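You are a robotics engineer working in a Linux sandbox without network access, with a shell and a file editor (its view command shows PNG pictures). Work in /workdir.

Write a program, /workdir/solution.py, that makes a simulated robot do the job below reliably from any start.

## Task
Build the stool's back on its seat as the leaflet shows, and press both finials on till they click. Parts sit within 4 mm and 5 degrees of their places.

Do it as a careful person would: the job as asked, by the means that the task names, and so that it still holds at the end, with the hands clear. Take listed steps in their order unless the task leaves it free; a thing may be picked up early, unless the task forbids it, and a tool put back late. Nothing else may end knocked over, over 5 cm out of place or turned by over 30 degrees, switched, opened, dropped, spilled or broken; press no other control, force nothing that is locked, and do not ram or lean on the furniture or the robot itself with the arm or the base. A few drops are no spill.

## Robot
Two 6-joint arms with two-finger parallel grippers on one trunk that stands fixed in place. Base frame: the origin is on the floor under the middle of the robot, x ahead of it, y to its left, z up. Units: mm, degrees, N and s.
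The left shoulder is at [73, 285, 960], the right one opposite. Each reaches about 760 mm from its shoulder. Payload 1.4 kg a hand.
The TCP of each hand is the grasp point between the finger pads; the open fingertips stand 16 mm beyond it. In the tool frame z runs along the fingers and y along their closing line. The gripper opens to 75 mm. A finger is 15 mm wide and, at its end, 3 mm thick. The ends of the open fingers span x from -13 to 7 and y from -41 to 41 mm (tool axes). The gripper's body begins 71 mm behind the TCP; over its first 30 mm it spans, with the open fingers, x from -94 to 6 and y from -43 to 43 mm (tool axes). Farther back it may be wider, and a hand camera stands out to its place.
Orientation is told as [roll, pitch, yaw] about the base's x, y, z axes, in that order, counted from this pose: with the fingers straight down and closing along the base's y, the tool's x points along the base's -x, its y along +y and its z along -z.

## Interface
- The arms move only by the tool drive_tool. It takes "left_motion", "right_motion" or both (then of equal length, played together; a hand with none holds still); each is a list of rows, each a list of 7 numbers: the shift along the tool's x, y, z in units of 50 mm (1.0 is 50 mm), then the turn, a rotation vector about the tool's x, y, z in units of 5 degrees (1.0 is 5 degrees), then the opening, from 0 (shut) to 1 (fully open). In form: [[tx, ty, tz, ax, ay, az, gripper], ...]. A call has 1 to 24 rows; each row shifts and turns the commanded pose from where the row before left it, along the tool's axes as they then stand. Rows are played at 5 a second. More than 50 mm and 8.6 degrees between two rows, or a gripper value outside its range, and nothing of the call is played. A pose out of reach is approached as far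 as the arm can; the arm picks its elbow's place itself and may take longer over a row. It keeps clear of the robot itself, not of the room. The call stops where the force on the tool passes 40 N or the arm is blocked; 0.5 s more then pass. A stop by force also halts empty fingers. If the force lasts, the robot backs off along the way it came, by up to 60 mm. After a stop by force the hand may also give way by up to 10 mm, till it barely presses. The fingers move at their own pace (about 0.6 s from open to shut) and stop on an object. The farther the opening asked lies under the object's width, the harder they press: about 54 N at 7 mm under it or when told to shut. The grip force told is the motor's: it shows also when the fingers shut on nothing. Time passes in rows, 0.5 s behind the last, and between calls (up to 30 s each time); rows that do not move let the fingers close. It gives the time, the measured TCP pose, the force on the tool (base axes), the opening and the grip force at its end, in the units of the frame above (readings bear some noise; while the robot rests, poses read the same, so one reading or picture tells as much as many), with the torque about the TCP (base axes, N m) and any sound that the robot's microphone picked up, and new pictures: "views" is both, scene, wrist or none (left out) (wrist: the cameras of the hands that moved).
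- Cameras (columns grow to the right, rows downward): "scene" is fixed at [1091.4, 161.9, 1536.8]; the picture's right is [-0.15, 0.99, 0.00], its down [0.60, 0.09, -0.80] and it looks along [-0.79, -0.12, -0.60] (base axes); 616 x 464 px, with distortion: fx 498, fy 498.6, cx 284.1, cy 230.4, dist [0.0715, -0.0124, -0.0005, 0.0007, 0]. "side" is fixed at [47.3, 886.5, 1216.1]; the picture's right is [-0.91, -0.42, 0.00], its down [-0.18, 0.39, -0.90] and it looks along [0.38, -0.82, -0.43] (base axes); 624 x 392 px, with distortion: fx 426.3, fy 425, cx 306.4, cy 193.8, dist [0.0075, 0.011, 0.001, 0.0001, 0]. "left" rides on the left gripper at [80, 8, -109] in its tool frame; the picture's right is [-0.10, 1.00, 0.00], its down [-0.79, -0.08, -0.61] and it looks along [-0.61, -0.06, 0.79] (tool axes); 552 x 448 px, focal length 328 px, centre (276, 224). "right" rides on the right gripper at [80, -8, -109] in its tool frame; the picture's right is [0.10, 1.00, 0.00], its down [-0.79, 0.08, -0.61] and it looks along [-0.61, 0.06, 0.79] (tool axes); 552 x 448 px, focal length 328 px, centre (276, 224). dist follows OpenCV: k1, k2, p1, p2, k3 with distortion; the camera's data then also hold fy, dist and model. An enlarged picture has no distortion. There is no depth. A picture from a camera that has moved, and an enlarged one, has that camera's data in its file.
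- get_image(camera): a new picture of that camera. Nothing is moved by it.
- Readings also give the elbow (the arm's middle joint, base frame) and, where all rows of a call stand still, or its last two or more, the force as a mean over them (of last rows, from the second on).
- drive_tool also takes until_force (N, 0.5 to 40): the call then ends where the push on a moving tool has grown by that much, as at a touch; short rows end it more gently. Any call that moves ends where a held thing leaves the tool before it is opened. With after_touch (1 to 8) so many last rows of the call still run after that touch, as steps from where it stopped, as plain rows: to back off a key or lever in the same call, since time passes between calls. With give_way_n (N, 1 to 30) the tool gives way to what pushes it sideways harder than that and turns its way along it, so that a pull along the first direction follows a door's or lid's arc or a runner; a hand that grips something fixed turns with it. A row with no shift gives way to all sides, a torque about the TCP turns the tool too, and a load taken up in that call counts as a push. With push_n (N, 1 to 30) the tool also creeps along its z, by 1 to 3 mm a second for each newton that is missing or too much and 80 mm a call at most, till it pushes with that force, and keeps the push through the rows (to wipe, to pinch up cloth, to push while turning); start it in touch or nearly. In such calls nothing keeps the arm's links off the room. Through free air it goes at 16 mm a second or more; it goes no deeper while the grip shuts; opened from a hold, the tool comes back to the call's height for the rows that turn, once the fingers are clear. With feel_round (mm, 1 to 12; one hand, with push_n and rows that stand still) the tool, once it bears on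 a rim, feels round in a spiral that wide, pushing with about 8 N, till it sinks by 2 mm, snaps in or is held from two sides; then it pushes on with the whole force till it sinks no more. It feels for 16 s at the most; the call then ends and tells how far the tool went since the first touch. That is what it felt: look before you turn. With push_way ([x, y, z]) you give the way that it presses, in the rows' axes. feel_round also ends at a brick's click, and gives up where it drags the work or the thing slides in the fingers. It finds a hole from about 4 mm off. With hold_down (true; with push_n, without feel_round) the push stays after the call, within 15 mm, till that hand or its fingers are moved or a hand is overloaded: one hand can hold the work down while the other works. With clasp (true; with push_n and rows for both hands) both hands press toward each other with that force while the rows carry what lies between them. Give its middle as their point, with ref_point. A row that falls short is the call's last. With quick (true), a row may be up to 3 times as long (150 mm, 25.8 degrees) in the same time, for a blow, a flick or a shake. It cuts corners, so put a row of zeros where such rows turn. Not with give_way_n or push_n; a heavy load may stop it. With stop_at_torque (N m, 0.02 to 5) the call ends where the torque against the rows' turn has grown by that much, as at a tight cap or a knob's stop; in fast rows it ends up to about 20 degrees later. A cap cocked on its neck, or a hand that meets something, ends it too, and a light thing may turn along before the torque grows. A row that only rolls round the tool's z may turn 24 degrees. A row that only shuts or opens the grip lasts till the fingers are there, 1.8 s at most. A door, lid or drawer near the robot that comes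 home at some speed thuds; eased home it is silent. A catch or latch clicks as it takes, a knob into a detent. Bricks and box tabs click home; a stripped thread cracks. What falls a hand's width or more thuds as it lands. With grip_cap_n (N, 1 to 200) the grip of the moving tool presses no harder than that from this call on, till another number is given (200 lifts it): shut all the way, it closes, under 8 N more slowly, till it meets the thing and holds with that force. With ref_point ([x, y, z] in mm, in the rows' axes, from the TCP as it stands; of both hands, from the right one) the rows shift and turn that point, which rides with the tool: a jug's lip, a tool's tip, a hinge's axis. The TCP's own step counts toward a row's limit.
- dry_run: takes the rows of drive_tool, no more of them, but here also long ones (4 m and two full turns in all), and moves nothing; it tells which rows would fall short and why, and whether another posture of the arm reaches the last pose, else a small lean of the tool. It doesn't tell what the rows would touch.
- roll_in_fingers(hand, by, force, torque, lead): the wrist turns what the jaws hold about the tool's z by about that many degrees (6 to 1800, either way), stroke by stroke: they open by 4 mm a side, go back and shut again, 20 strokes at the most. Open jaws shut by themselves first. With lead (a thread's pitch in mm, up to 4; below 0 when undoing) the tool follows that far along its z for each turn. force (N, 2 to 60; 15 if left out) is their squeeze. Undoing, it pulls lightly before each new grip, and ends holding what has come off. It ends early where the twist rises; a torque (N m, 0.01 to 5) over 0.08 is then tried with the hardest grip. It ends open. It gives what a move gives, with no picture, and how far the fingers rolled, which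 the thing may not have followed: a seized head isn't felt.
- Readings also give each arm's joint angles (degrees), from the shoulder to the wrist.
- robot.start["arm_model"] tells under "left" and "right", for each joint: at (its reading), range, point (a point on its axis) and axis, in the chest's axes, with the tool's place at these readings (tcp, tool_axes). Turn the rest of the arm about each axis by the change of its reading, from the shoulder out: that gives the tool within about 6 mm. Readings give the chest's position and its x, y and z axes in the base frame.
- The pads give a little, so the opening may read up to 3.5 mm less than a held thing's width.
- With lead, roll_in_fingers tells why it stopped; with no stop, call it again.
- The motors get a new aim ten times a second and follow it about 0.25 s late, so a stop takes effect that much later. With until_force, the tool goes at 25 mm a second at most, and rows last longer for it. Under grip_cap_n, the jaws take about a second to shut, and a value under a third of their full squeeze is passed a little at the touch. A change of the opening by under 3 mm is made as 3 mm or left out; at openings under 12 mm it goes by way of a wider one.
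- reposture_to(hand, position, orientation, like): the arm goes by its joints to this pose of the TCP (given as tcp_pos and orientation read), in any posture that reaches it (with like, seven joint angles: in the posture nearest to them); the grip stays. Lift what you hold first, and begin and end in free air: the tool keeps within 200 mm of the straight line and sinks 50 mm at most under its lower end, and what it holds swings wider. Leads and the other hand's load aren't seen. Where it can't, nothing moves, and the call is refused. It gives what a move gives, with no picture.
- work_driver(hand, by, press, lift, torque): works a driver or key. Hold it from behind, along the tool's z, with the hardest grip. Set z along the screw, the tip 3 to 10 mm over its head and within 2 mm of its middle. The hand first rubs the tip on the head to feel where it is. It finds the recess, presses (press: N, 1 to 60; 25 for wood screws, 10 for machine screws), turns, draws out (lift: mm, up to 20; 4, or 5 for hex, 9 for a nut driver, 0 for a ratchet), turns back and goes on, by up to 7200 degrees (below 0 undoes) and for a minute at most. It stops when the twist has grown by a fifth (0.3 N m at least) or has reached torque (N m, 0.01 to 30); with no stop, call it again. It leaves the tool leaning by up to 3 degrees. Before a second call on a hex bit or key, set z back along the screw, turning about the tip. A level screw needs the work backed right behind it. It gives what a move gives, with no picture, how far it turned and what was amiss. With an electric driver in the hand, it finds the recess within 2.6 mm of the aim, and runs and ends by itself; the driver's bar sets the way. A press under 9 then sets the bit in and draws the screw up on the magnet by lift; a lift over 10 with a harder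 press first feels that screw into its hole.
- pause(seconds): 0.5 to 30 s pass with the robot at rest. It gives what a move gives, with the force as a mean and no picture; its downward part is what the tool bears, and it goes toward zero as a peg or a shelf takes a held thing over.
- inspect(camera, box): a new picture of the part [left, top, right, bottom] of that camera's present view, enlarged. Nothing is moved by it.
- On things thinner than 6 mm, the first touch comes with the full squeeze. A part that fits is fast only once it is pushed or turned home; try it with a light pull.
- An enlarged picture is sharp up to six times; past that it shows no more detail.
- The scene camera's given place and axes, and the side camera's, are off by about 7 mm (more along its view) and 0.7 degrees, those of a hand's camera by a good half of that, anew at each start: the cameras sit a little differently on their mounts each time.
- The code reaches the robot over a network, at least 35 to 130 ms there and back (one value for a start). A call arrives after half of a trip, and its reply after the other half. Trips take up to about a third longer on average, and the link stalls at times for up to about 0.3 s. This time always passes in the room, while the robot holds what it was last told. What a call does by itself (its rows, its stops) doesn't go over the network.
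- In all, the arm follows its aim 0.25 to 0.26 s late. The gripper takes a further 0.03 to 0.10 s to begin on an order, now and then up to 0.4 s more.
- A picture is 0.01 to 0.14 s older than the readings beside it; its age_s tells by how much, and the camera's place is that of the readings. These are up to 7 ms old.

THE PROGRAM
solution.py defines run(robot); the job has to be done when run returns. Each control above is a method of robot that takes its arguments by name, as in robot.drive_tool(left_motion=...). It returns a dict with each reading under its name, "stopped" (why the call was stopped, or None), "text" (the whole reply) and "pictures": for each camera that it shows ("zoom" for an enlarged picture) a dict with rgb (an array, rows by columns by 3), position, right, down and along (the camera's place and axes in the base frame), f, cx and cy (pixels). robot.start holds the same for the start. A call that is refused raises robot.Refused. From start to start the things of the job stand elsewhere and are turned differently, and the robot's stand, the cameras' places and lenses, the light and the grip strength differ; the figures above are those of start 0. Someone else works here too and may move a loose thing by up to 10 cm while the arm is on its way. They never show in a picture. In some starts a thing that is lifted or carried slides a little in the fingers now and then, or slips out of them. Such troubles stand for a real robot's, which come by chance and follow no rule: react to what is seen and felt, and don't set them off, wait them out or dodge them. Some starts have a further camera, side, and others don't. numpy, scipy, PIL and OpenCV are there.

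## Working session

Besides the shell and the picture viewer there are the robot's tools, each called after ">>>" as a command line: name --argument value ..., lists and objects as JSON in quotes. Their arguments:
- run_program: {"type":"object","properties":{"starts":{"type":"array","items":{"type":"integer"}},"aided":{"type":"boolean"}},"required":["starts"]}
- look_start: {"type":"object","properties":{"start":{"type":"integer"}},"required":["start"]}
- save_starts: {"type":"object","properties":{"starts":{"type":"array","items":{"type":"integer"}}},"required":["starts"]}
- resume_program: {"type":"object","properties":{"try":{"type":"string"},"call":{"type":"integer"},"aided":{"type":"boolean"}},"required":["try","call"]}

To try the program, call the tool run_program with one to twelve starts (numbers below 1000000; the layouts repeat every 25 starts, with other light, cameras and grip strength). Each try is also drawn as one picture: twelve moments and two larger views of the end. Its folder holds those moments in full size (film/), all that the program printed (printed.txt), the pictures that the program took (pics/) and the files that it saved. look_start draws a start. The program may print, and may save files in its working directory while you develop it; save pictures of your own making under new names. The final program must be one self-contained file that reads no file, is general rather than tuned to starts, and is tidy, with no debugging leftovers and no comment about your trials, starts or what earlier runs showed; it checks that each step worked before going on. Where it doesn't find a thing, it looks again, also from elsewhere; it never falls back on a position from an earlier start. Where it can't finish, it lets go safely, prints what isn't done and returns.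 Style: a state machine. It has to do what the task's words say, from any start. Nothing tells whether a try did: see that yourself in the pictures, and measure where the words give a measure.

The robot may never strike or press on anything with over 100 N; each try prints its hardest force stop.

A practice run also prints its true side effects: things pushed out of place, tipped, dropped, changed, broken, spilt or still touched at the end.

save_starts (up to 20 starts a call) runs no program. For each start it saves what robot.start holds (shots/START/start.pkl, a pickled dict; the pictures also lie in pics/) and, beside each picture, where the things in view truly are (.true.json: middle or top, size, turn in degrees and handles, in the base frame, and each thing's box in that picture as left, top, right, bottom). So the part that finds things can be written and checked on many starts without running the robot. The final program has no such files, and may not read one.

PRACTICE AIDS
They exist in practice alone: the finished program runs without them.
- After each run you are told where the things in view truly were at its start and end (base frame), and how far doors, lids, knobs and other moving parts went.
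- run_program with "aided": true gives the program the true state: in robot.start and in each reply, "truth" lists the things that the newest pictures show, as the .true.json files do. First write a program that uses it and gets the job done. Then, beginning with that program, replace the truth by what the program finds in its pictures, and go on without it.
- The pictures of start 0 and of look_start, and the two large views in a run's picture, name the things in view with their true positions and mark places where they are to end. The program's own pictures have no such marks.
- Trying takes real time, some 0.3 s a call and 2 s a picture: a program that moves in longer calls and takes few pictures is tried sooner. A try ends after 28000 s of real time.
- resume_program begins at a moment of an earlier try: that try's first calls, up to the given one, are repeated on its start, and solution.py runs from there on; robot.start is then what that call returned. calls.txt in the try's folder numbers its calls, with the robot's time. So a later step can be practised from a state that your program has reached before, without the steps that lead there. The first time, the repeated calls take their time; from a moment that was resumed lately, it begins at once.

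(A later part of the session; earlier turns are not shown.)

```bash
cd /workdir; cat src/e_plan.py; sed -n 1,140p src/c_parts.py
```

```text
# ---------------------------------------------------------------------------------------- planning

SPARE = 26.0      # how much wider than a part the fingers open
LIFT = 45.0


class Goal:
    """A place in the finished back.

    Its part first meets the others at entry above it; the points marks must be in line by then. The mates
    are shapes that stand in place before it, each with the doubt about its pose.
    """

    def __init__(self, name, part, origin, entry, tolerance=1.2, marks=((0, 0, 0),), mates=(), hole=None):
        self.name, self.part, self.pose, self.hole = name, part, frame(origin), hole
        self.entry, self.tolerance, self.marks, self.mates = entry, tolerance, np.array(marks, float), mates

    def holds(self, pose):
        """Whether a part with this pose sits in this place."""
        misses = apply(pose, self.marks) - apply(self.pose, self.marks)
        return norm(misses[:, :2]).max() < 9 and -8 < misses[:, 2].mean() < 3.8 and lean(pose) < 4.5


POST_HOLES = {"left": 7, "right": 0}
PEG_GOALS = [Goal(f"spindle {hole}", SPINDLE, HOLES[hole] - 20 * UP, 20, hole=hole) for hole in range(6, 0, -1)]
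PEG_GOALS += [Goal(f"{side} post", POST, HOLES[hole] - 20 * UP, 20, hole=hole) for side, hole in POST_HOLES.items()]
ALL_PEGS = joined(PEG_GOALS)
RAIL_GOAL = Goal("rail", RAIL, 130 * UP, 44, 2.2, HOLES[[0, 7]], [(ALL_PEGS, [2, 2, 1.5, 0.25, 0.25, 0.4])])
FINIAL_GOALS = [Goal(f"{side} finial", FINIAL, HOLES[hole] + 162 * UP, 12,
                     mates=[(ALL_PEGS, [2, 2, 0.8, 0.25, 0.25, 0.4]),
                            (joined([Goal("pin", PIN, HOLES[hole] + 160 * UP, 0)]), [1.5, 1.5, 0.5, 0, 0, 0])])
                for side, hole in POST_HOLES.items()]
GOALS = [*PEG_GOALS, RAIL_GOAL, *FINIAL_GOALS]
BUILT_BACK = {goal.name: moved_balls(goal.pose, goal.part.balls) for goal in GOALS if goal.part is not FINIAL}


class Piece:
    """One of the parts on the bench, where it was last seen."""

    def __init__(self, name, part, pose):
        self.name, self.part, self.pose = name, part, pose
        self.fresh = False     # whether it has been seen closely since the last move
        self.guessed = False   # whether only a search has shown it so far
        self.surveyed = False  # whether its pose stems from the views of the whole rack
        self.draws = 0         # how often it has been drawn nearer

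    @property
    def racked(self):
        return self.part in (SPINDLE, POST) and lean(self.pose) < 35 and norm(place(self.pose)) > 170


class Move:
    """One carry: an arm takes a piece with the hand at a pose and brings it to a stop or, with none, to the goal."""

    def __init__(self, cost, piece, goal, arm, hand, grasp, stop):
        self.cost, self.piece, self.goal, self.arm, self.stop = cost, piece, goal, arm, stop
        self.hand, self.grasp, self.failures = hand, grasp, 0
        self.ties = {}  # for each arm, how its last view of the goal had to be corrected


class Planner:
    """Chooses arms and grasps, and stops at which a part is put down and taken anew."""

    STOP_COST = 14.0

    def __init__(self, space):
        self.space = space

    def rate(self, arm, piece, poses, grasps, rise=LIFT):
        """For each pose of the piece and each grasp, the cost (infinite if it cannot be done) and the hand's pose."""
        twins = [piece.part.twins(pose, (0, -12, 12) if len(poses) == 1 else (0,)) for pose in poses]
        hands = np.concatenate(twins)[:, None] @ grasps
        able = (abs(hands[..., 2, 1]) < 0.35) & (hands[..., 2, 2] < 0.1)
        level = hands[able]
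        joints = arm.solve(np.array([level, frame(rise * UP) @ level, level @ frame([0, 0, -BACK_OFF])]))
        rooms, gaps = room(joints).min(0), np.full(able.sum(), -99.0)
        gaps[rooms > 4] = self.space.clearance(arm, joints[:, rooms > 4], piece.part.width + SPARE,
                                               ignore=[piece.name, "left", "right"], laden=False).min(0)
        strain = ((joints[0, :, 4] - 90) / 40) ** 2 + ((20 - rooms).clip(0) / 6) ** 2 + ((14 - gaps).clip(0) / 4) ** 2
        strain += norm(place(level) - arm.foot) / 200 + 40 * (gaps < 2)
        for pose in arm.shunned:
            alike = (level[:, :3, :3] * pose[:3, :3]).sum((1, 2)) > 1 + 2 * np.cos(np.radians(22))
            strain += 10 * alike * (norm(place(level) - place(pose)) < 35)
        costs = np.full(able.shape, np.inf)
        costs[able] = np.where(gaps > -6, strain + (level[:, 2, 1] / 0.2) ** 2, np.inf)
        ends = np.cumsum([len(each) for each in twins])
        best = np.array([first + costs[first:last].argmin(0) for first, last in zip(np.r_[0, ends], ends)])
        return costs[best, np.arange(len(grasps))], hands[best, np.arange(len(grasps))]

    def stops(self, piece, lying):
        """Free places to lay the piece down so, and their costs: the rail beside the seat, the others on it."""
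        part = piece.part
        if part is RAIL:
            side = np.sign(at(piece.pose, part.middle)[1])
            x, y, yaws = combinations([-20, 15, 50], [335 * side, 375 * side], range(0, 360, 15))
        elif part is FINIAL:
            x, y, yaws = combinations([-92, -55], [-100, -35, 35, 100], range(0, 360, 20))
        else:
            x, y, yaws = combinations([-40], [-55, 0, 55], range(0, 360, 20))
        poses = frame(np.c_[x, y, 0 * x + TABLE * (part is RAIL)]) @ spun(yaws) @ lying
        if part is FINIAL:
            poses = np.vstack([poses, frame(np.c_[x, y, 0 * x][yaws == 0])])
        gaps = self.space.gap(moved_balls(poses, part.balls), [piece.name])
        costs = ((45 - gaps).clip(0) / 15) ** 2
        if part is FINIAL:  # standing, it is best well clear of the back; lying, it may roll over the edge
            costs += np.where(lean(poses) < 35, (place(poses)[:, 0] + 100) / 25, (norm(place(poses)) - 70) / 15)
        return poses[gaps > 18], costs[gaps > 18]

    def best_move(self, piece, goal, with_stops):
        """The first move of the cheapest way to the goal; its cost is infinite where there is none."""
        part, arms, tables = piece.part, self.space.arms, []
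        later = Planner(self.space.supposing(self.space.things | BUILT_BACK)) if part is FINIAL else self
        stops, stop_costs = later.stops(piece, part.lying) if with_stops else (np.zeros((0, 4, 4)), np.zeros(0))
        for arm in arms:
            first, hands = self.rate(arm, piece, [piece.pose], part.grasps)
            last = later.rate(arm, piece, [goal.pose], part.grasps, goal.entry + 25)[0] + part.last_grasp_costs
            worth_trying = np.union1d(*(np.argsort(costs[0] + part.grasp_costs)[:30] for costs in (first, last)))
            if part.turned:
                worth_trying = np.union1d(worth_trying, np.flatnonzero(part.grasp_costs < 2.5))
            between = np.full((len(stops), len(part.grasps)), np.inf)
            if len(stops):
                between[:, worth_trying] = later.rate(arm, piece, stops, part.grasps[worth_trying])[0]
            taking = np.vstack([first, between]) + part.grasp_costs
            if part is FINIAL:  # it goes on its pin only after standing upright, which leaves no doubt about its axis
                taking[np.ix_(lean(np.array([piece.pose, *stops])) > 35, np.isfinite(part.last_grasp_costs))] = np.inf
            tables.append((taking, np.vstack([between, last]), hands[0]))
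        to_go = np.r_[np.full(len(stops), np.inf), 0]
        for _ in range(3):
            onward = [(taking[1:] + (putting + to_go[:, None]).min(0)).min(1) for taking, putting, _ in tables]
            to_go[:-1] = np.min(onward, 0) + stop_costs + self.STOP_COST
        totals = np.array([taking[0] + putting + to_go[:, None] for taking, putting, _ in tables])
        which, stop, grasp = np.unravel_index(totals.argmin(), totals.shape)
        hand = tables[which][2][grasp]
        return Move(totals.min(), piece, goal, arms[which], hand, part.grasps[grasp], [*stops, None][stop])

    def plan(self, pieces, goals):
        """The best next move for any of these pieces and goals, or None."""
        for with_stops, limit in ((False, 24), (True, np.inf)):
            moves = [self.best_move(piece, goal, with_stops) for piece in pieces for goal in goals]
            move = min(moves, key=lambda move: move.cost)
            if move.cost < limit:
                return move
        return None

    def ease(self, piece):
        return min((self.rate(arm, piece, [piece.pose], piece.part.grasps)[0] + piece.part.grasp_costs).min()
                   for arm in self.space.arms)

    def gets_shut_in(self, piece):
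        """Whether the piece is easier to take now than with the rack empty and the back built."""
        return self.ease(piece) + 1.5 < Planner(self.space.supposing(BUILT_BACK)).ease(piece)


# ------------------------------------------------------------------------------------------- parts

class Part:
    """A kind of part. Its shape is points on its edges, each with the normals of the two faces that meet there."""

    def __init__(self, name, tint, edges, balls):
        self.name, self.tint, self.edges, self.balls = name, tint, np.array(edges, float), np.array(balls, float)
        self.middle = self.balls[:, :3].mean(0)
        self.turned, self.width, self.weight = False, 0.0, 0.0
        self.leading = self                   # the piece of its shape by which it is lined up
        self.light_grip = FULL_GRIP           # the grip in which it is lowered into place
        self.closings = []                    # grips to take it with, one after the other, and the openings to expect
        self.lying = np.eye(4)                # its pose when it lies on a top with its middle over the origin
        self.probes = np.zeros((0, 7))        # centre, radius and direction of slices, for a quick search
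        self.grasps = np.zeros((0, 4, 4))     # tool poses in the part's frame
        self.grasp_costs, self.last_grasp_costs = np.zeros(0), np.zeros(0)

    def outline(self, eye):
        """The edge points on the outline as seen from eye (in the part's frame), and their outward normals."""
        points, *faces = np.moveaxis(self.edges, 1, 0)
        first, second = ((normals * (eye - points)).sum(1) for normals in faces)
        normals = faces[0] * abs(second)[:, None] + faces[1] * abs(first)[:, None]
        points, normals = points[first * second < 0], unit(normals[first * second < 0])
        if self is FINIAL:  # its collar may be in line with its ball
            free = norm(np.cross(self.middle - points, unit(eye - points))) > 13.8
            points, normals = points[free], normals[free]
        return points, normals

    def tint_at(self, pose):
        """A peg that lies shines, as a finial does."""
        return "glossy" if self.turned and lean(pose) > 35 else self.tint

    def lay(self, pitch, height):
        turned = frame(turn=[0, pitch, 0])
        self.lying = frame(-at(turned, self.middle) * [1, 1, 0] + height * UP) @ turned

    def allow(self, grasps, costs, last_costs):
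        """Keeps the grasps in which the part is clear of the palm and the camera."""
        body = moved_balls(grasps, hand_balls(self.width)[2 * len(FINGER_SHAPE):])
        clear = (ball_distance(body[..., :3], [self.balls]) - body[..., 3]).min(-1) > 0
        self.grasps, self.grasp_costs, self.last_grasp_costs = grasps[clear], costs[clear], last_costs[clear]

    def twins(self, pose, rolls=(0,)):
        """The poses that look the same as this one and are worth trying for a grasp."""
        if not self.turned:
            return pose[None]
        if not 35 < lean(pose) < 145:
            return pose @ spun(np.arange(0, 360, 7.5))
        return pose @ spun(bearing(pose[2, :3]) + np.add.outer([0, 180], rolls).ravel())


def combinations(*choices):
    return [grid.ravel() for grid in np.meshgrid(*choices)]


def turned_part(name, profile, spacing):
    """A part turned on a lathe, from its heights and radii; the origin is the middle of its lower end."""
    profile = np.array(profile, float)
    corners = np.vstack([[0, 0], profile, [profile[-1, 0], 0]])
    faces = unit(np.diff(corners, axis=0)) * [1, -1]

    def normal(face, angle):
        return face[0] * heading(angle) + face[1] * UP

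    edges = []
    for start, end, face in zip(corners[:-1], corners[1:], faces):
        count = round(norm(end - start) / spacing) * (face[0] > 0.3)
        for height, radius in start + np.outer((np.arange(count) + 0.5) / max(count, 1), end - start):
            edges += [(radius * heading(a) + height * UP, normal(face, a - 5), normal(face, a + 5))
                      for a in np.arange(0, 360, 10)]
    for (height, radius), below, above in zip(profile, faces[:-1], faces[1:]):
        if below[0] * above[1] > below[1] * above[0]:
            edges += [(radius * heading(a) + height * UP, normal(below, a), normal(above, a))
                      for a in np.linspace(0, 360, int(2 * np.pi * radius / 1.5), endpoint=False)]
    widest = profile[:, 1].max()
    heights = np.linspace(profile[0, 1], profile[-1, 0] - profile[-1, 1], int(profile[-1, 0] / widest) + 1)
    balls = [[0, 0, height, np.interp(height + np.array([-4, 0, 4]), *profile.T).max()] for height in heights]
    part = Part(name, "pale", edges, balls)
    part.turned = True
    return part


def make_peg(name, profile, width, belly, tilt):
    """It is set in with the fingers at its belly, raised by tilt or more, so that its top clears the palm."""
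    part = turned_part(name, profile, 4.5)
    part.leading = Part(name, part.tint, part.edges[part.edges[:, 0, 2] < belly + 18], part.balls)
    part.width, part.light_grip, part.closings = width, 4, [(FULL_GRIP, width - 5.5, width + 3)]
    part.lay(90, width / 2)
    part.probes = np.array([np.r_[ball, way * UP] for ball in part.balls[::2] for way in (1, -1)])
    heights, depths, tilts = combinations([belly, belly + 30], [0, 9], np.r_[-86:87:4, 96:140:10, -136:-90:10])
    costs = (heights > belly) * 3.0 + depths / 4 + (abs(tilts) > 90) * 2.0
    part.allow(hand_pose(np.outer(heights, UP), 0, tilts) @ frame(np.outer(-depths, UP)), costs,
               np.where((tilts >= tilt) & (tilts < 80) & (heights == belly), ((tilts - tilt - 4) / 7) ** 2, np.inf))
    return part


def make_finial():
    ball = [(22 - 15 * np.cos(angle), 15 * np.sin(angle)) for angle in np.radians(np.arange(40, 175, 12))]
    part = turned_part("finial", [(0, 11), (4, 11), (8, 8.5)] + ball, 3.0)
    part.tint = "glossy"
    part.width, part.middle, part.balls = 30.0, 22 * UP, np.array([[0, 0, 22, 15], [0, 0, 7, 10.0]])
    part.closings = [(8, 27.6, 41), (FULL_GRIP, 26, 41)]  # caught off its middle, a hard grip would shoot it away
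    part.lay(79, 10.8)
    part.probes = np.array([np.r_[part.balls[0], way] for way in np.vstack([heading(np.arange(0, 360, 45)), UP, -UP])])
    across, last = np.arange(-180, 180, 5), np.arange(0, 41, 5)
    styles = np.array([(tilt, 4) for tilt in (-34, -24, -10, 5, 20, 35, 45, 48, 51)]
                      + [(51, 7), (43, 9), (46, 9), (49, 9), (44, 12), (46, 12)])
    yaws, numbers = combinations(np.arange(0, 360, 12), range(len(styles)))
    tilts, depths = styles[numbers].T
    askew = inverse(part.lying) @ hand_pose(15 * UP, yaws, tilts) @ frame(np.outer(-depths, UP))
    part.allow(np.vstack([hand_pose(part.middle, 0, np.r_[last, across]) @ frame(-4 * UP), askew]),
               np.r_[0 * last, 0 * across, depths / 2 + 8 * np.sin(np.radians(yaws)) ** 2],
               np.r_[((last - 10) / 12) ** 2, np.full(len(across) + len(yaws), np.inf)])
    return part


def make_rail(inner=117.0, outer=147.0, span=75.0, height=32.0):
    """The origin is the middle of its arc, level with its underside."""
    edges, levels = [], np.arange(2, height, 4)
    for radius, out in ((inner, -1), (outer, 1)):
        for a in np.linspace(-span, span, 51):
            edges += [(radius * heading(a) + z * UP, out * heading(a), up * UP) for z, up in ((0, -1), (height, 1))]
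            edges += [(radius * heading(a) + z * UP, out * heading(a - 1.5), out * heading(a + 1.5))
                      for z in levels if out > 0]
    for a in (-span, span):
        end = heading(a + np.sign(a) * 90)
        edges += [(radius * heading(a) + z * UP, end, up * UP)
                  for radius in np.arange(inner + 2, outer, 3) for z, up in ((0, -1), (height, 1))]
        edges += [(radius * heading(a) + z * UP, end, out * heading(a))
                  for radius, out in ((inner, -1), (outer, 1)) for z in np.arange(1.5, height, 3)]
    angles = np.linspace(6 - span, span - 6, 19)
    part = Part("rail", "brown", edges, np.c_[132 * heading(angles) + height / 2 * UP, np.full(19, 18.0)])
    part.width, part.middle, part.weight = outer - inner, np.array([88.6, 0, height / 2]), 2.0
    part.closings = [(FULL_GRIP, part.width - 5.5, part.width + 3)]
    part.lay(0, 0)
    ends = [np.r_[ball[:3], 16, way * unit(ball[:3] * [1, 1, 0])] for ball in part.balls[[0, -1]] for way in (1, -1)]
    sides = [np.r_[ball[:3], 20, heading(a + way)] for ball, a in zip(part.balls, angles) for way in (90, -90)]
    part.probes = np.array(2 * ends + sides + 2 * ends)
```

```bash
cd /workdir; sed -n 1,400p src/a_arm.py
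```

```text
"""Builds the stool's back: six spindles, two posts, the rail and two finials.

Places are in the seat's frame (mm, degrees): the origin is the middle of the arc of holes, on the
seat's top, and x points to the arc's crown. The holes also serve as the pattern on which each arm
learns how far its readings are off. Parts are found by fitting their outlines to the pictures of
the two hand cameras.
"""

from collections import Counter
from contextlib import suppress
from functools import lru_cache
from itertools import product

import cv2
import numpy as np
from scipy.spatial.distance import cdist
from scipy.spatial.transform import Rotation


class Trouble(Exception):
    """A step did not work; the state machine decides what follows."""


# ---------------------------------------------------------------------------------------- geometry

UP = np.array([0.0, 0.0, 1.0])
CHANCE = np.random.default_rng(1)


def norm(vectors):
    return np.linalg.norm(vectors, axis=-1)


def unit(vectors):
    return vectors / (norm(vectors)[..., None] + 1e-12)


def heading(degrees):
    angle = np.radians(degrees)
    return np.stack([np.cos(angle), np.sin(angle), 0 * angle], -1)


def bearing(vectors):
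    return np.degrees(np.arctan2(vectors[..., 1], vectors[..., 0]))


def ring(height, radius, angles=range(0, 360, 20)):
    return height * UP + radius * heading(angles)


def wrap(degrees):
    return (degrees + 180) % 360 - 180


def frame(origin=(0, 0, 0), turn=(0, 0, 0), axes=None):
    """4 x 4 poses from origins and either rotation vectors or axes (columns)."""
    if axes is None:
        turn = np.asarray(turn, float)
        axes = Rotation.from_rotvec(np.radians(turn.reshape(-1, 3))).as_matrix().reshape(turn.shape + (3,))
    origin = np.asarray(origin, float)
    pose = np.zeros(np.broadcast_shapes(origin.shape[:-1], axes.shape[:-2]) + (4, 4))
    pose[..., :3, :3], pose[..., :3, 3], pose[..., 3, 3] = axes, origin, 1
    return pose


def place(pose):
    return pose[..., :3, 3]


def turn_of(pose):
    return Rotation.from_matrix(pose[..., :3, :3]).as_rotvec(degrees=True)


def inverse(pose):
    return np.linalg.inv(pose)


def apply(pose, points):
    return points @ np.swapaxes(pose[..., :3, :3], -1, -2) + place(pose)[..., None, :]


def at(pose, point):
    return pose[..., :3, :3] @ np.asarray(point, float) + place(pose)


def lean(pose):
    return np.degrees(np.arccos(np.clip(pose[..., 2, 2], -1, 1)))


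def spun(yaw):
    return frame(turn=np.multiply.outer(yaw, UP))


def hand_pose(point, yaw, tilt):
    """The fingers point down, raised by tilt toward the heading yaw."""
    return frame(point) @ spun(yaw) @ frame(turn=np.multiply.outer(180 - np.asarray(tilt), [0, 1, 0]))


def moved_balls(pose, balls):
    """Balls are rows of x, y, z and radius."""
    centres = apply(pose, balls[:, :3])
    return np.concatenate([centres, np.broadcast_to(balls[:, 3:], centres.shape[:-1] + (1,))], -1)


# -------------------------------------------------------------------------------------------- arms

JOINT_LOW = np.array([-148.0, -88, 17, -88, 2, -118])
JOINT_HIGH = np.array([173.0, 118, 175, 88, 178, 118])
FRICTION = np.array([0.22, 1.25, 0.65, 0.75, 0.55, 0.55])  # how far a sliding joint trails its aim
LEAST_SLIDE = np.array([0.55, 0.8, 0.8, 0.8, 0.9, 0.9])   # a way that surely takes up a joint's play
STIFFNESS = np.array([24.0, 24, 24, 3, 3, 3])              # N mm for a degree, a degree
FULL_OPENING, FULL_GRIP = 75.0, 200
BACK_OFF = 50.0                                            # how far from a grasp the hand takes its last look
TABLE = -28.0
FINGERTIP = np.array([6.0, 0.0, 15.5])                    # the corner that the hand's camera sees
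SHOULDERS = {"left": np.array([60.0, 300, 960]), "right": np.array([60.0, -300, 960])}
PLINTH = np.array([[-200.0, -500, 812], [168, 500, 915]])  # the slab that both arms stand on
FIRST_LOOK = np.array([430.0, 50, 770])                   # the middle of the bench, in the base frame

# An arm's errors: joint zeros, its place, the camera's shift and turn, sag and play of the joints.
ZERO, SHIFT, LENS_SHIFT, LENS_TURN, SAG, PLAY = (slice(*ends) for ends in
                                                 [(0, 6), (6, 9), (9, 12), (12, 15), (15, 18), (18, 24)])
ERROR_SPREAD = np.r_[[2.0] * 6, [18.0] * 3, [4.0] * 3, [0.45] * 3, 0.6, 0.6, 0.3, [0.08] * 6]
VIEW_SPREAD = np.r_[[0.08] * 6, [0.4] * 3, np.zeros(15)]  # what changes from picture to picture
USUAL_PLAY = -np.array([0.1, 0.05, 0.0, 0.05, 0.1, 0.1])

FINGER_SHAPE = np.array([  # x, z and thickness, in the tool's frame
    [3, 13, 4], [-3, 13, 4], [-9, 7, 4], [3, 2, 5], [-15, -3, 5], [2, -12, 7], [-10, -15, 7], [-24, -17, 7],
    [0, -28, 12], [-18, -32, 12], [-35, -32, 11], [-2, -45, 17], [-25, -50, 17], [-50, -50, 15],
    [-4, -61, 21], [-30, -62, 21], [-55, -62, 21], [-78, -63, 18]], float)
PALM_BALLS = np.array([[x, y, -87, 18] for x in (-78, -44, -10) for y in (-30, 0, 30)]
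                      + [[-44, 0, -125, 32], [-44, 0, -160, 36]], float)
GUARD = np.repeat([12.0, 3.0], [2 * len(FINGER_SHAPE) + len(PALM_BALLS), 3])  # hand and camera, from the plinth
LINK_RADII = np.array([45.0, 45, 45, 42, 42, 42, 45, 36, 38])


def hand_balls(opening, lens=(80, 0, -109)):
    """The hand and its camera as balls in the tool's frame; the two fingers come first, row by row."""
    x, z, thickness = np.repeat(FINGER_SHAPE, 2, 0).T
    y = (opening + thickness) / 2 * np.tile([1, -1], len(FINGER_SHAPE))
    camera = np.add(lens, [3, 0, -4])
    stalk = [np.r_[camera + share * (np.array([-14, 0, -140]) - camera), 7] for share in (0.3, 0.55)]
    return np.vstack([np.c_[x, y, z, thickness / 2], PALM_BALLS, np.r_[camera, 17], *stalk])


def chain(side, joints):
    """The tool's pose and points along the arm, measured from the arm's foot."""
    q = np.moveaxis(np.radians(joints), -1, 0)[..., None]
    out = heading(joints[..., 0] * side)
    across = np.cross(UP, out)

    def pitched(angle):
        return np.sin(angle) * out + np.cos(angle) * UP

    shoulder, forearm = 20 * out, pitched(q[1] + q[2])
    elbow = shoulder + 264 * pitched(q[1])
    wrist = elbow + 245 * forearm + 60 * pitched(q[1] + q[2] - np.pi / 2)
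    pitch = q[1] + q[2] + q[3]
    under = pitched(pitch + np.pi / 2)
    z = np.sin(q[4]) * pitched(pitch) + side * np.cos(q[4]) * across
    x = np.cos(q[5]) * under + side * np.sin(q[5]) * np.cross(z, under)
    knuckle = wrist + 74 * pitched(pitch)
    links = [(shoulder + 2 * elbow) / 3, elbow, *(wrist - way * forearm for way in (190, 142, 95, 47, 0)),
             knuckle - 45 * under, knuckle - 72 * under]
    return frame(knuckle + 166.3 * z + 44 * x, axes=np.stack([x, np.cross(z, x), z], -1)), links


def unchain(side, pose):
    """Joint angles for poses measured from the arm's foot; NaN where they are out of reach."""
    x, z = pose[..., :3, 0], pose[..., :3, 2]
    knuckle = place(pose) - 166.3 * z - 44 * x
    out = heading(bearing(knuckle))
    pitch = np.arctan2((z * out).sum(-1), z[..., 2]) % (2 * np.pi)
    reach = (knuckle * out).sum(-1) - 20 - 74 * np.sin(pitch)
    rise = knuckle[..., 2] - 74 * np.cos(pitch)
    forearm = np.hypot(245, 60)
    with np.errstate(invalid="ignore"):
        bend = np.arccos((reach ** 2 + rise ** 2 - 264 ** 2 - forearm ** 2) / (2 * 264 * forearm))
    lift = np.arctan2(reach, rise) - np.arctan2(forearm * np.sin(bend), 264 + forearm * np.cos(bend))
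    elbow = bend + np.arctan2(60, 245)
    under = np.cos(pitch)[..., None] * out - np.sin(pitch)[..., None] * UP
    swivel = np.arccos(np.clip(side * (z * np.cross(UP, out)).sum(-1), -1, 1))
    roll = np.arctan2((x * np.cross(z, under)).sum(-1), (x * under).sum(-1))
    swing = np.radians(bearing(out))
    return np.degrees(np.stack([swing * side, lift, elbow, pitch - lift - elbow, swivel, roll * side], -1))


def room(joints):
    """Degrees left to the nearest joint limit; negative where the pose is out of reach."""
    return np.nan_to_num(np.minimum(joints - JOINT_LOW, JOINT_HIGH - joints).min(-1), nan=-99)


def weight_on(joints):
    """The share of their greatest load that the three pitching joints bear."""
    levers = np.sin(np.radians(np.cumsum(joints[..., 1:4], -1)))
    return levers @ np.array([[0.46, 0, 0], [0.4, 0.75, 0], [0.14, 0.25, 1]])


def read_pose(reply, name):
    axes = Rotation.from_euler("xyz", reply[name + "_orientation"], degrees=True).as_matrix()
    return frame(reply[name + "_tcp_pos"], axes=axes * [-1, 1, -1])


def picture_pose(picture):
    axes = np.array([picture["right"], picture["down"], picture["along"]]).T
    return frame(picture["position"], axes=Rotation.from_matrix(axes).as_matrix())


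class Arm:
    """One arm: what it reads, how far that is off, and its motions, which are planned in joint angles."""

    def __init__(self, robot, name):
        self.robot, self.name = robot, name
        self.side = 1 if name == "right" else -1
        self.mount = inverse(read_pose(robot.start, name)) @ picture_pose(robot.start["pictures"][name])
        self.expected = np.zeros(len(ERROR_SPREAD))
        self.expected[SHIFT], self.expected[PLAY] = SHOULDERS[name] - FIRST_LOOK, USUAL_PLAY
        self.spread = ERROR_SPREAD.copy()
        self.error, self.doubt = self.expected.copy(), np.diag(self.spread ** 2)
        self.sightings, self.white, self.learnt = [], np.ones(3), False
        self.play, self.bias = np.zeros(6), np.zeros(6)
        self.load, self.weight = np.zeros((0, 4)), 0.0  # what the hand holds, as balls, and in newtons
        self.ahead = np.zeros((0, 6))                   # postures soon to be taken
        self.joints, self.heard, self.touching = None, "", False
        self.shunned = []                               # poses at which a grasp has failed
        self.read(robot.start)
        self.aim, self.opening = self.joints, min(self.width, FULL_OPENING)

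    def read(self, reply):
        joints = self.joints_at(read_pose(reply, self.name))
        if np.isnan(joints).any():
            joints = np.delete(np.array(reply[self.name + "_joint angles"], float), 2)
        if self.joints is not None:
            self.play = np.clip(self.play + (joints - self.joints) / 0.15, -1, 1)
        self.joints, self.width, self.reply = joints, reply[self.name + "_width"], reply
        self.heard += str(reply.get("heard") or "")

    def joints_at(self, reading):
        return unchain(self.side, frame(-SHOULDERS[self.name]) @ reading)

    def true_joints(self, joints, play, error):
        sag = np.insert(weight_on(joints) * error[..., SAG], [0, 3, 3], 0, -1)
        return joints + error[..., ZERO] + sag + play * error[..., PLAY]

    def pose_at(self, joints, play=0, error=None):
        """The tool's true pose at these readings."""
        error = self.error if error is None else error
        return frame(error[..., SHIFT]) @ chain(self.side, self.true_joints(joints, play, error))[0]

    def lens(self, error=None):
        """The camera's true pose on the tool."""
        error = self.error if error is None else error
        return frame(turn=error[..., LENS_TURN]) @ frame(error[..., LENS_SHIFT]) @ self.mount

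    @property
    def pose(self):
        return self.pose_at(self.joints, self.play)

    @property
    def foot(self):
        return self.error[SHIFT]

    @property
    def gape(self):
        return max(self.opening, self.width)

    @property
    def empty(self):
        return self.width < 5

    @property
    def strained(self):
        """Whether the force on the tool is more than the joints' friction would explain."""
        return norm(np.array(self.reply[self.name + "_force"])) > 15

    def solve(self, pose):
        """The readings at which the tool truly has this pose."""
        true = unchain(self.side, frame(-self.foot) @ pose)
        first = true - self.error[ZERO]
        return first + true - self.true_joints(first, 0, self.error)

    def line(self, start, end, step=8.0):
        """Joint angles along a straight way between two poses."""
        turn = turn_of(end @ inverse(start))
        count = int(max(norm(place(end) - place(start)) / step, norm(turn) / 3)) + 2
        shares = np.linspace(0, 1, count)[:, None]
        axes = frame(turn=shares * turn)[:, :3, :3] @ start[:3, :3]
        return self.solve(frame(place(start) + shares * (place(end) - place(start)), axes=axes))

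    def balls(self, joints, opening=None, laden=True):
        """The hand (fingers first), what it holds and the arm, as balls."""
        hand = hand_balls(self.gape if opening is None else opening, place(self.lens()))
        hand = np.vstack([hand, self.load]) if laden else hand
        pose, links = chain(self.side, self.true_joints(joints, 0, self.error))
        links = np.insert(np.stack(links, -2), 3, LINK_RADII, -1)
        return np.concatenate([moved_balls(pose, hand), links], -2) + np.r_[self.foot, 0]

    def screen(self):
        """The hand as balls that cover all it hides from a camera."""
        balls = self.balls(self.joints, laden=False)
        balls[:2 * len(FINGER_SHAPE), 3] += 4
        return balls

    def play_rows(self, aims, **options):
        """Sends joint aims, one a row, as the tool's own steps."""
        aims = np.clip(aims, JOINT_LOW + 0.5, JOINT_HIGH - 0.5)
        for first in range(0, len(aims), 24):
            way = np.vstack([self.aim, aims[first:first + 24]])
            if not self.drive(way, **options):
                return
            was_touching, self.touching = self.touching, "leant on" in self.reply["text"]
            if self.touching and not was_touching:
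                self.drive(way[::-1])
                raise Trouble(f"the {self.name} arm has touched something")

    def drive(self, way, **options):
        """One call, from the present aim through further ones; False if it falls short."""
        poses = chain(self.side, way)[0]
        steps = inverse(poses[:-1]) @ poses[1:]
        rows = np.c_[place(steps) / 50, turn_of(steps) / 5, np.full(len(steps), self.opening / FULL_OPENING)]
        self.read(self.robot.drive_tool(**{self.name + "_motion": rows.tolist()}, **options))
        self.aim = way[-1]
        self.check_stop()
        if "out of reach" in self.reply["text"]:
            self.stand()
            return False
        return True

    def check_stop(self):
        if self.reply["stopped"]:
            self.aim = self.joints
            raise Trouble(f"the {self.name} arm was {self.reply['stopped']}")

    def relax(self):
        """Stops pressing on whatever the hand has met."""
        if self.name in (self.reply["stopped"] or ""):
            self.aim = self.joints
        elif self.strained:
            self.bias = np.zeros(6)
            self.play_rows(self.rows_to(self.joints, 10))

    def stand(self):
        """Makes the measured pose the commanded one; after a row has fallen short, the latter is not known."""
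        keys = ("tcp_pos", "orientation", "joint angles")
        position, orientation, joints = (self.reply[f"{self.name}_{key}"] for key in keys)
        self.aim = self.joints
        self.read(self.robot.reposture_to(hand=self.name, position=position, orientation=orientation, like=joints))

    def paced(self, waypoints, speed):
        """Rows that pass the waypoints at up to speed (mm a row), easing in and out."""
        dense = np.vstack([np.linspace(a, b, 12) for a, b in zip(waypoints[:-1], waypoints[1:])])
        poses = chain(self.side, dense)[0]
        steps = inverse(poses[:-1]) @ poses[1:]
        way = np.r_[0, np.cumsum(np.maximum(norm(place(steps)), 5.5 * norm(turn_of(steps))) + 1e-6)]
        count = int(way[-1] / speed) + 3
        paces = np.minimum(1, np.minimum(np.arange(count) + 1, count - np.arange(count)) / 3)
        marks = np.cumsum(paces) / paces.sum() * way[-1]
        return np.stack([np.interp(marks, way, column) for column in dense.T], -1)

    def rows_to(self, aim, speed):
        return self.paced(np.array([self.aim, aim]), speed)

    def drag(self, way):
        """How far the joints' aims must lie beyond their angles while they go this way."""
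        return self.bias + self.bend(self.joints, -self.weight) + FRICTION * np.clip(way / 0.4, -1, 1)

    def sweep(self, waypoints, speed=38):
        """A quick move through free air."""
        ways, self.bias = np.diff(np.vstack([self.joints, waypoints]), axis=0), 0.5 * self.bias
        rows = self.paced(np.vstack([self.aim, waypoints + 0.4 * self.drag(0 * ways) + 0.6 * self.drag(ways)]), speed)
        self.play_rows(rows)
        self.read(self.robot.pause(seconds=1.0))
        self.check_stop()
        miss = inverse(self.pose_at(waypoints[-1])) @ self.pose_at(self.joints)
        if norm(place(miss)) > 35 or norm(turn_of(miss)) > 8:
            self.stand()
            raise Trouble(f"the {self.name} arm has not arrived")

    def glide(self, path, speed=10, **options):
        """A slow move that keeps close to its path, because the joints' friction is allowed for."""
        if room(path).min() < np.clip(room(path[0]) - 0.5, -3, 1):
            raise Trouble(f"the {self.name} arm cannot reach along the way")
        rows = self.paced(path, speed)
        ahead = np.vstack([rows[1:], rows[-1:]]) - np.vstack([path[:1], rows[:-1]])
        aims = rows + self.drag(ahead * len(rows) * 0.5)
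        self.play_rows(np.vstack([self.rows_to(aims[0], 30), aims[1:], aims[-1], aims[-1]]), **options)

    def glide_to(self, pose, speed=10, **options):
        self.glide(self.line(self.pose_at(self.joints), pose), speed, **options)

    def approach(self, pose, back, tolerance, points=((0, 0, 0),), slack=0.0):
        """Comes to a pose from the offset back with all joints sliding; again till the tool's points are in line.

        slack is the share of a miss along that way which does not count.
        """
        goal, start, points = self.solve(pose), self.solve(frame(back) @ pose), np.array(points, float)
        if min(room(goal), room(start)) < 1:
            raise Trouble(f"the {self.name} arm cannot reach the place")
        way = np.where(goal - start > -0.3, 1, -1) * np.maximum(abs(goal - start), LEAST_SLIDE)
        scale = max(1, 0.55 / np.sin(np.radians(goal[2] - 14) / 2))  # a stretched arm needs wider corrections
```

```bash
cd /workdir; ls runs/038_start345 runs/038_start345/film | head -40; grep -n -E "^ *(33[0-7]) " runs/038_start345/calls.txt | cut -c1-260; cat tmp/q.py
```

```text
runs/038_start345:
calls.txt
film
film.png
log.pkl
pics
printed.txt
solution.py
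states.pkl
trace.txt

runs/038_start345/film:
00_0s.png
01_36s.png
02_75s.png
03_145s.png
04_214s.png
05_299s.png
06_463s.png
07_639s.png
08_862s.png
09_1011s.png
10_1181s.png
11_1332s.png
330:330 698.5 s get_image
331:331 722.5 s drive_tool
332:332 724.0 s pause
333:333 727.3 s drive_tool
334:334 730.7 s drive_tool
335:335 733.5 s drive_tool
336:336 737.3 s drive_tool
337:337 740.5 s drive_tool
import sys,glob,pickle,time; sys.path.insert(0,'/workdir/tools')
from rp import *
D='/workdir/runs/'+sys.argv[1]; n0=int(sys.argv[2]); n1=int(sys.argv[3])
g=build(D+'/solution.py'); globals().update({k:v for k,v in g.items() if k not in('run','print')})
S=pickle.load(open(D+'/states.pkl','rb')); L=pickle.load(open(D+'/log.pkl','rb'))
class R: start={}; real=False
job=load(S[n0,'take'],R); arm=job.move.arm; s=arm.name
print('aim',arm.aim,'joints',arm.joints,'err',arm.error[ZERO],arm.error[SAG],'foot',arm.foot,'goal',arm.solve(job.move.hand),arm.solve(job.move.hand@frame([0,0,-50])))
P=chain(arm.side,arm.aim)[0]
for n in range(n0+1,n1+1):
    e=L[n]; r=e['reply']
    rows=e['kw'].get(s+'_motion',[])
    for i,w in enumerate(rows):
        P=P@frame(np.array(w[:3])*50,np.array(w[3:6])*5); J=unchain(arm.side,P)
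        if len(sys.argv)>4 and n==int(sys.argv[4]) or i==len(rows)-1:
            B=moved_balls(frame(SHOULDERS[s])@P,hand_balls(56)); d=box_distance(B[:,:3],[box(*PLINTH)])-B[:,3]
            print('    ',place(P)+SHOULDERS[s],J,'gap %.0f'%job.space.clearance(arm,J,56,ignore=[job.piece.name]),'as read %.0f ball %d'%(d.min(),d.argmin()))
    if s+'_force' in r:
        J=arm.joints_at(read_pose(r,s)); Bt=arm.balls(J,56); d=box_distance(Bt[:,:3],[box(*(arm.foot-SHOULDERS[s]+PLINTH))])-Bt[:,3]
        print(n,e['name'],len(rows),r[s+'_tcp_pos'],J,r[s+'_force'],r[s+'_width'],'true gap to plinth %.0f ball %d'%(d.min(),d.argmin()),(r.get('stopped') or '')[:70])
```

```bash
cd /workdir; sed -n 400,582p src/a_arm.py
```

```text
        scale = max(1, 0.55 / np.sin(np.radians(goal[2] - 14) / 2))  # a stretched arm needs wider corrections
        for limit in (tolerance, tolerance, 3, 3, 0):
            run_up = goal - way + self.drag(-way)
            slide = np.linspace(goal - way, goal, 7) + self.drag(way)
            self.play_rows(np.vstack([self.rows_to(run_up, 20), run_up, slide, slide[[-1, -1]]]))
            correction = np.clip(0.5 * (goal - self.joints), -0.6 * scale, 0.6 * scale)
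            self.bias = np.clip(self.bias + correction, -2 * scale, 2 * scale)
            misses = apply(self.pose_at(self.joints), points) - apply(pose, points)
            miss = norm(misses - slack * np.outer(misses @ unit(back), unit(back))).max()
            if miss < limit or (self.strained and miss > 3):  # in line, or blocked
                break

    def shift(self, way, speed=10):
        self.glide_to(frame(way) @ self.pose_at(self.joints), speed)

    def leave(self, ways, speed):
        """Moves straight by the first of these ways that is within reach."""
        pose = self.pose_at(self.joints)
        paths = [self.line(pose, frame(way) @ pose) for way in ways]
        self.glide(next((path for path in paths if room(path).min() >= 1), paths[0]), speed)

    def rise(self, height):
        self.leave([height * UP, 0.6 * height * UP, 0.3 * height * UP], 7)

    def back_off(self):
        self.leave([-BACK_OFF * self.pose[:3, 2], -0.6 * BACK_OFF * self.pose[:3, 2], BACK_OFF * UP], 12)

    def bend(self, joints, force):
        """How far the joints' aims must lie beyond these angles for the hand to push straight down with force."""
        heights = place(self.pose_at(joints + np.vstack([np.zeros(6), 0.1 * np.eye(6)])))[:, 2]
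        return -force * (heights[1:] - heights[0]) / 0.1 / STIFFNESS

    def sink(self, pose, force, **options):
        """Lowers the hand to a pose against a drag that grows to force; unforeseen, that would bend it off its line."""
        path = self.line(self.pose_at(self.joints), pose, 3)
        self.glide(path + np.outer(np.linspace(-0.35, 1, len(path)).clip(0), self.bend(path[-1], force)), 5, **options)

    def lean_on(self, rest, force):
        """Pushes down with force on what the hand touches at the joint angles rest."""
        bend = self.bend(rest, force)
        self.play_rows(self.rows_to(rest + bend + self.drag(bend), 6))

    def grip(self, opening, force=FULL_GRIP):
        self.opening = opening
        self.play_rows(np.tile(self.aim, (3, 1)), grip_cap_n=force)


# ------------------------------------------------------------------------------------ free space

def box(low, high, rounding=0.0):
    """An upright box between two corners, with rounded upright edges."""
    return np.array(low, np.float32), np.array(high, np.float32), rounding


def box_distance(points, boxes, reach=80.0):
    x, y, z = np.ascontiguousarray(points.reshape(-1, 3).T, np.float32)
    least = np.full(len(x), reach, np.float32)
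    for low, high, rounding in boxes:
        near = np.flatnonzero((z < high[2] + reach) & (x > low[0] - reach) & (x < high[0] + reach)
                              & (y > low[1] - reach) & (y < high[1] + reach))
        along, across, rise = (np.maximum(low[k] - way[near], way[near] - high[k]) for k, way in enumerate((x, y, z)))
        least[near] = np.minimum(least[near], outside(outside(along + rounding, across + rounding) - rounding, rise))
    return least.reshape(points.shape[:-1])


def outside(a, b):
    """The distance from a corner, given the distances from its two faces."""
    return np.sqrt(np.maximum(a, 0) ** 2 + np.maximum(b, 0) ** 2) + np.minimum(np.maximum(a, b), 0)


def ball_distance(points, groups, reach=80.0):
    flat = points.reshape(-1, 3)
    x, y, z = np.ascontiguousarray(flat.T, np.float32)
    least = np.full(len(flat), reach)
    for balls in groups:
        low, high = (balls[:, :3] - balls[:, 3:]).min(0) - reach, (balls[:, :3] + balls[:, 3:]).max(0) + reach
        near = np.flatnonzero((x > low[0]) & (x < high[0]) & (y > low[1]) & (y < high[1])
                              & (z > low[2]) & (z < high[2]))
        for some in np.array_split(near, len(near) // 30000 + 1):
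            least[some] = np.minimum(least[some], (cdist(flat[some], balls[:, :3]) - balls[:, 3]).min(1))
    return least.reshape(points.shape[:-1])


class Space:
    """What stands in the arms' way, and ways round it."""

    MARGIN = 28.0

    def __init__(self, arms):
        self.arms, self.boxes, self.things = arms, {}, {}

    def supposing(self, things):
        """The same space with other things in it."""
        space = Space(self.arms)
        space.boxes, space.things = self.boxes, things
        return space

    def ground(self, points):
        """The height of the top on which something would lie at each point."""
        heights = np.full(points.shape[:-1], -np.inf)
        for low, high, rounding in self.boxes.values():
            if high[2] <= 0:
                over = box_distance(points * [1, 1, 0] + high * UP, [(low, high, rounding)]) <= 0
                heights = np.where(over, np.maximum(heights, high[2]), heights)
        return heights

    def in_sight(self, eye, points, screens, ignore=()):
        """Whether nothing lies between the eye and each point; screens are further groups of balls."""
        ways = eye[..., None, :] - points
        marks = np.minimum(np.r_[2, 6, np.arange(11, 130, 5), np.arange(130, 400, 12)], norm(ways)[..., None] - 30)
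        samples = points[..., None, :] + marks[..., None] * unit(ways)[..., None, :]
        boxes = [each for name, each in self.boxes.items() if not name.startswith("unseen")]
        things = [balls * [1, 1, 1, 0.8] for name, balls in self.things.items() if name not in ignore]
        return ((box_distance(samples, boxes, 1.0).min(-1) > -1)
                & (ball_distance(samples[..., 2:, :], screens + things, 1.0).min(-1) > 0))

    def gap(self, balls, ignore=()):
        """For each set of balls that lies on a top, its distance from what stands beside it."""
        things = [thing for name, thing in self.things.items() if name not in ignore]
        boxes = [each for name, each in self.boxes.items() if name not in ("table", "unseen left", "unseen right")]
        to_boxes = box_distance(balls[..., :3], boxes)
        to_boxes[self.ground(balls[..., :3]) > TABLE] = np.inf
        return (np.minimum(to_boxes, ball_distance(balls[..., :3], things)) - balls[..., 3]).min(-1)

    def clearance(self, arm, joints, opening=None, ignore=(), laden=True):
        """For each set of joint angles, the gap between the arm and what is nearest."""
        balls = arm.balls(joints, opening, laden)
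        plinth = box(*(arm.foot - SHOULDERS[arm.name] + PLINTH))
        column = box(arm.foot - [62, 62, 70], arm.foot + [62, 62, 70], 62)
        boxes = [plinth, column] + [each for name, each in self.boxes.items() if name not in ignore]
        groups = [other.balls(posture) + [0, 0, 0, 20] for other in self.arms
                  if other is not arm and other.name not in ignore for posture in (other.joints, *other.ahead)]
        groups += [thing for name, thing in self.things.items() if name not in ignore]
        to_boxes = box_distance(balls[..., :3], boxes) - balls[..., 3]
        to_boxes[..., :10] *= 3  # the fingertips may come close to a top
        as_read = frame(arm.foot) @ chain(arm.side, joints)[0] @ inverse(arm.pose_at(joints))
        hand, count = balls[..., :len(GUARD), :], len(GUARD)
        guarded = box_distance(apply(as_read, hand[..., :3]), [plinth]) - hand[..., 3] - GUARD
        to_boxes[..., :count] = np.minimum(to_boxes[..., :count], guarded)  # the robot guards itself by its readings
        return np.minimum(to_boxes, ball_distance(balls[..., :3], groups) - balls[..., 3]).min(-1)

    def route(self, arm, goal):
        """Waypoints to the goal: straight if that is clear, else the shortest clear detour."""
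        ends = np.array([arm.joints, goal])
        poses, end_gaps = arm.pose_at(ends), self.clearance(arm, ends)

        def lack(vias):
            """The share of the wanted gap that is missing, row by row."""
            joints = arm.paced(np.vstack([ends[0], *vias, goal]), 22)
            from_ends = norm(place(arm.pose_at(joints))[:, None] - place(poses))
            need = np.minimum((end_gaps - 3 + 0.15 * from_ends).min(1), self.MARGIN)
            return ((need - self.clearance(arm, joints)) / np.maximum(need, 9)).clip(0)

        def length(vias):
            return (norm(np.diff(np.vstack([ends[0], *vias, goal]), axis=0) * [8, 8, 6, 3, 3, 1.5])).sum()

        detours = [np.zeros((0, 6))]
        for scale in (20, 40, 70, 100, 140, 180, 230):
            for _ in range(20):
                shifts = scale * (CHANCE.normal(size=(2, 3)) * 0.35 + UP * CHANCE.uniform(0, 1.4, (2, 1)))
                shifts += unit(arm.foot - place(poses)) * scale * CHANCE.uniform(-0.3, 1.2, (2, 1))
                vias = arm.solve(frame(shifts) @ poses)
                vias = vias[(room(vias) > 4) & (CHANCE.random(2) < 0.85)]
                detours += [vias] if len(vias) else []

        def trials():
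            """Ever longer detours, then small changes to the best one."""
            yield from sorted(detours, key=length)
            for _ in range(300):
                way, leg = np.vstack([ends[0], best, goal]), CHANCE.integers(len(best) + 1)
                vias = np.insert(best, leg, way[leg:leg + 2].mean(0), 0) if len(best) < 4 else best.copy()
                vias[min(leg, len(vias) - 1)] += CHANCE.normal(size=6) * CHANCE.uniform(1, 14)
                if least.max() > 0.2 and room(vias).min() > 4:
                    yield vias

        best, least = None, np.array([np.inf])
        for vias in trials():
            best, least = min((best, least), (vias, lack(vias)), key=lambda pair: norm(pair[1]))
            if not least.any():
                break
        if least.max() > 0.4:
            raise Trouble(f"the {arm.name} arm finds no clear way")
        return np.vstack([best, goal])
```

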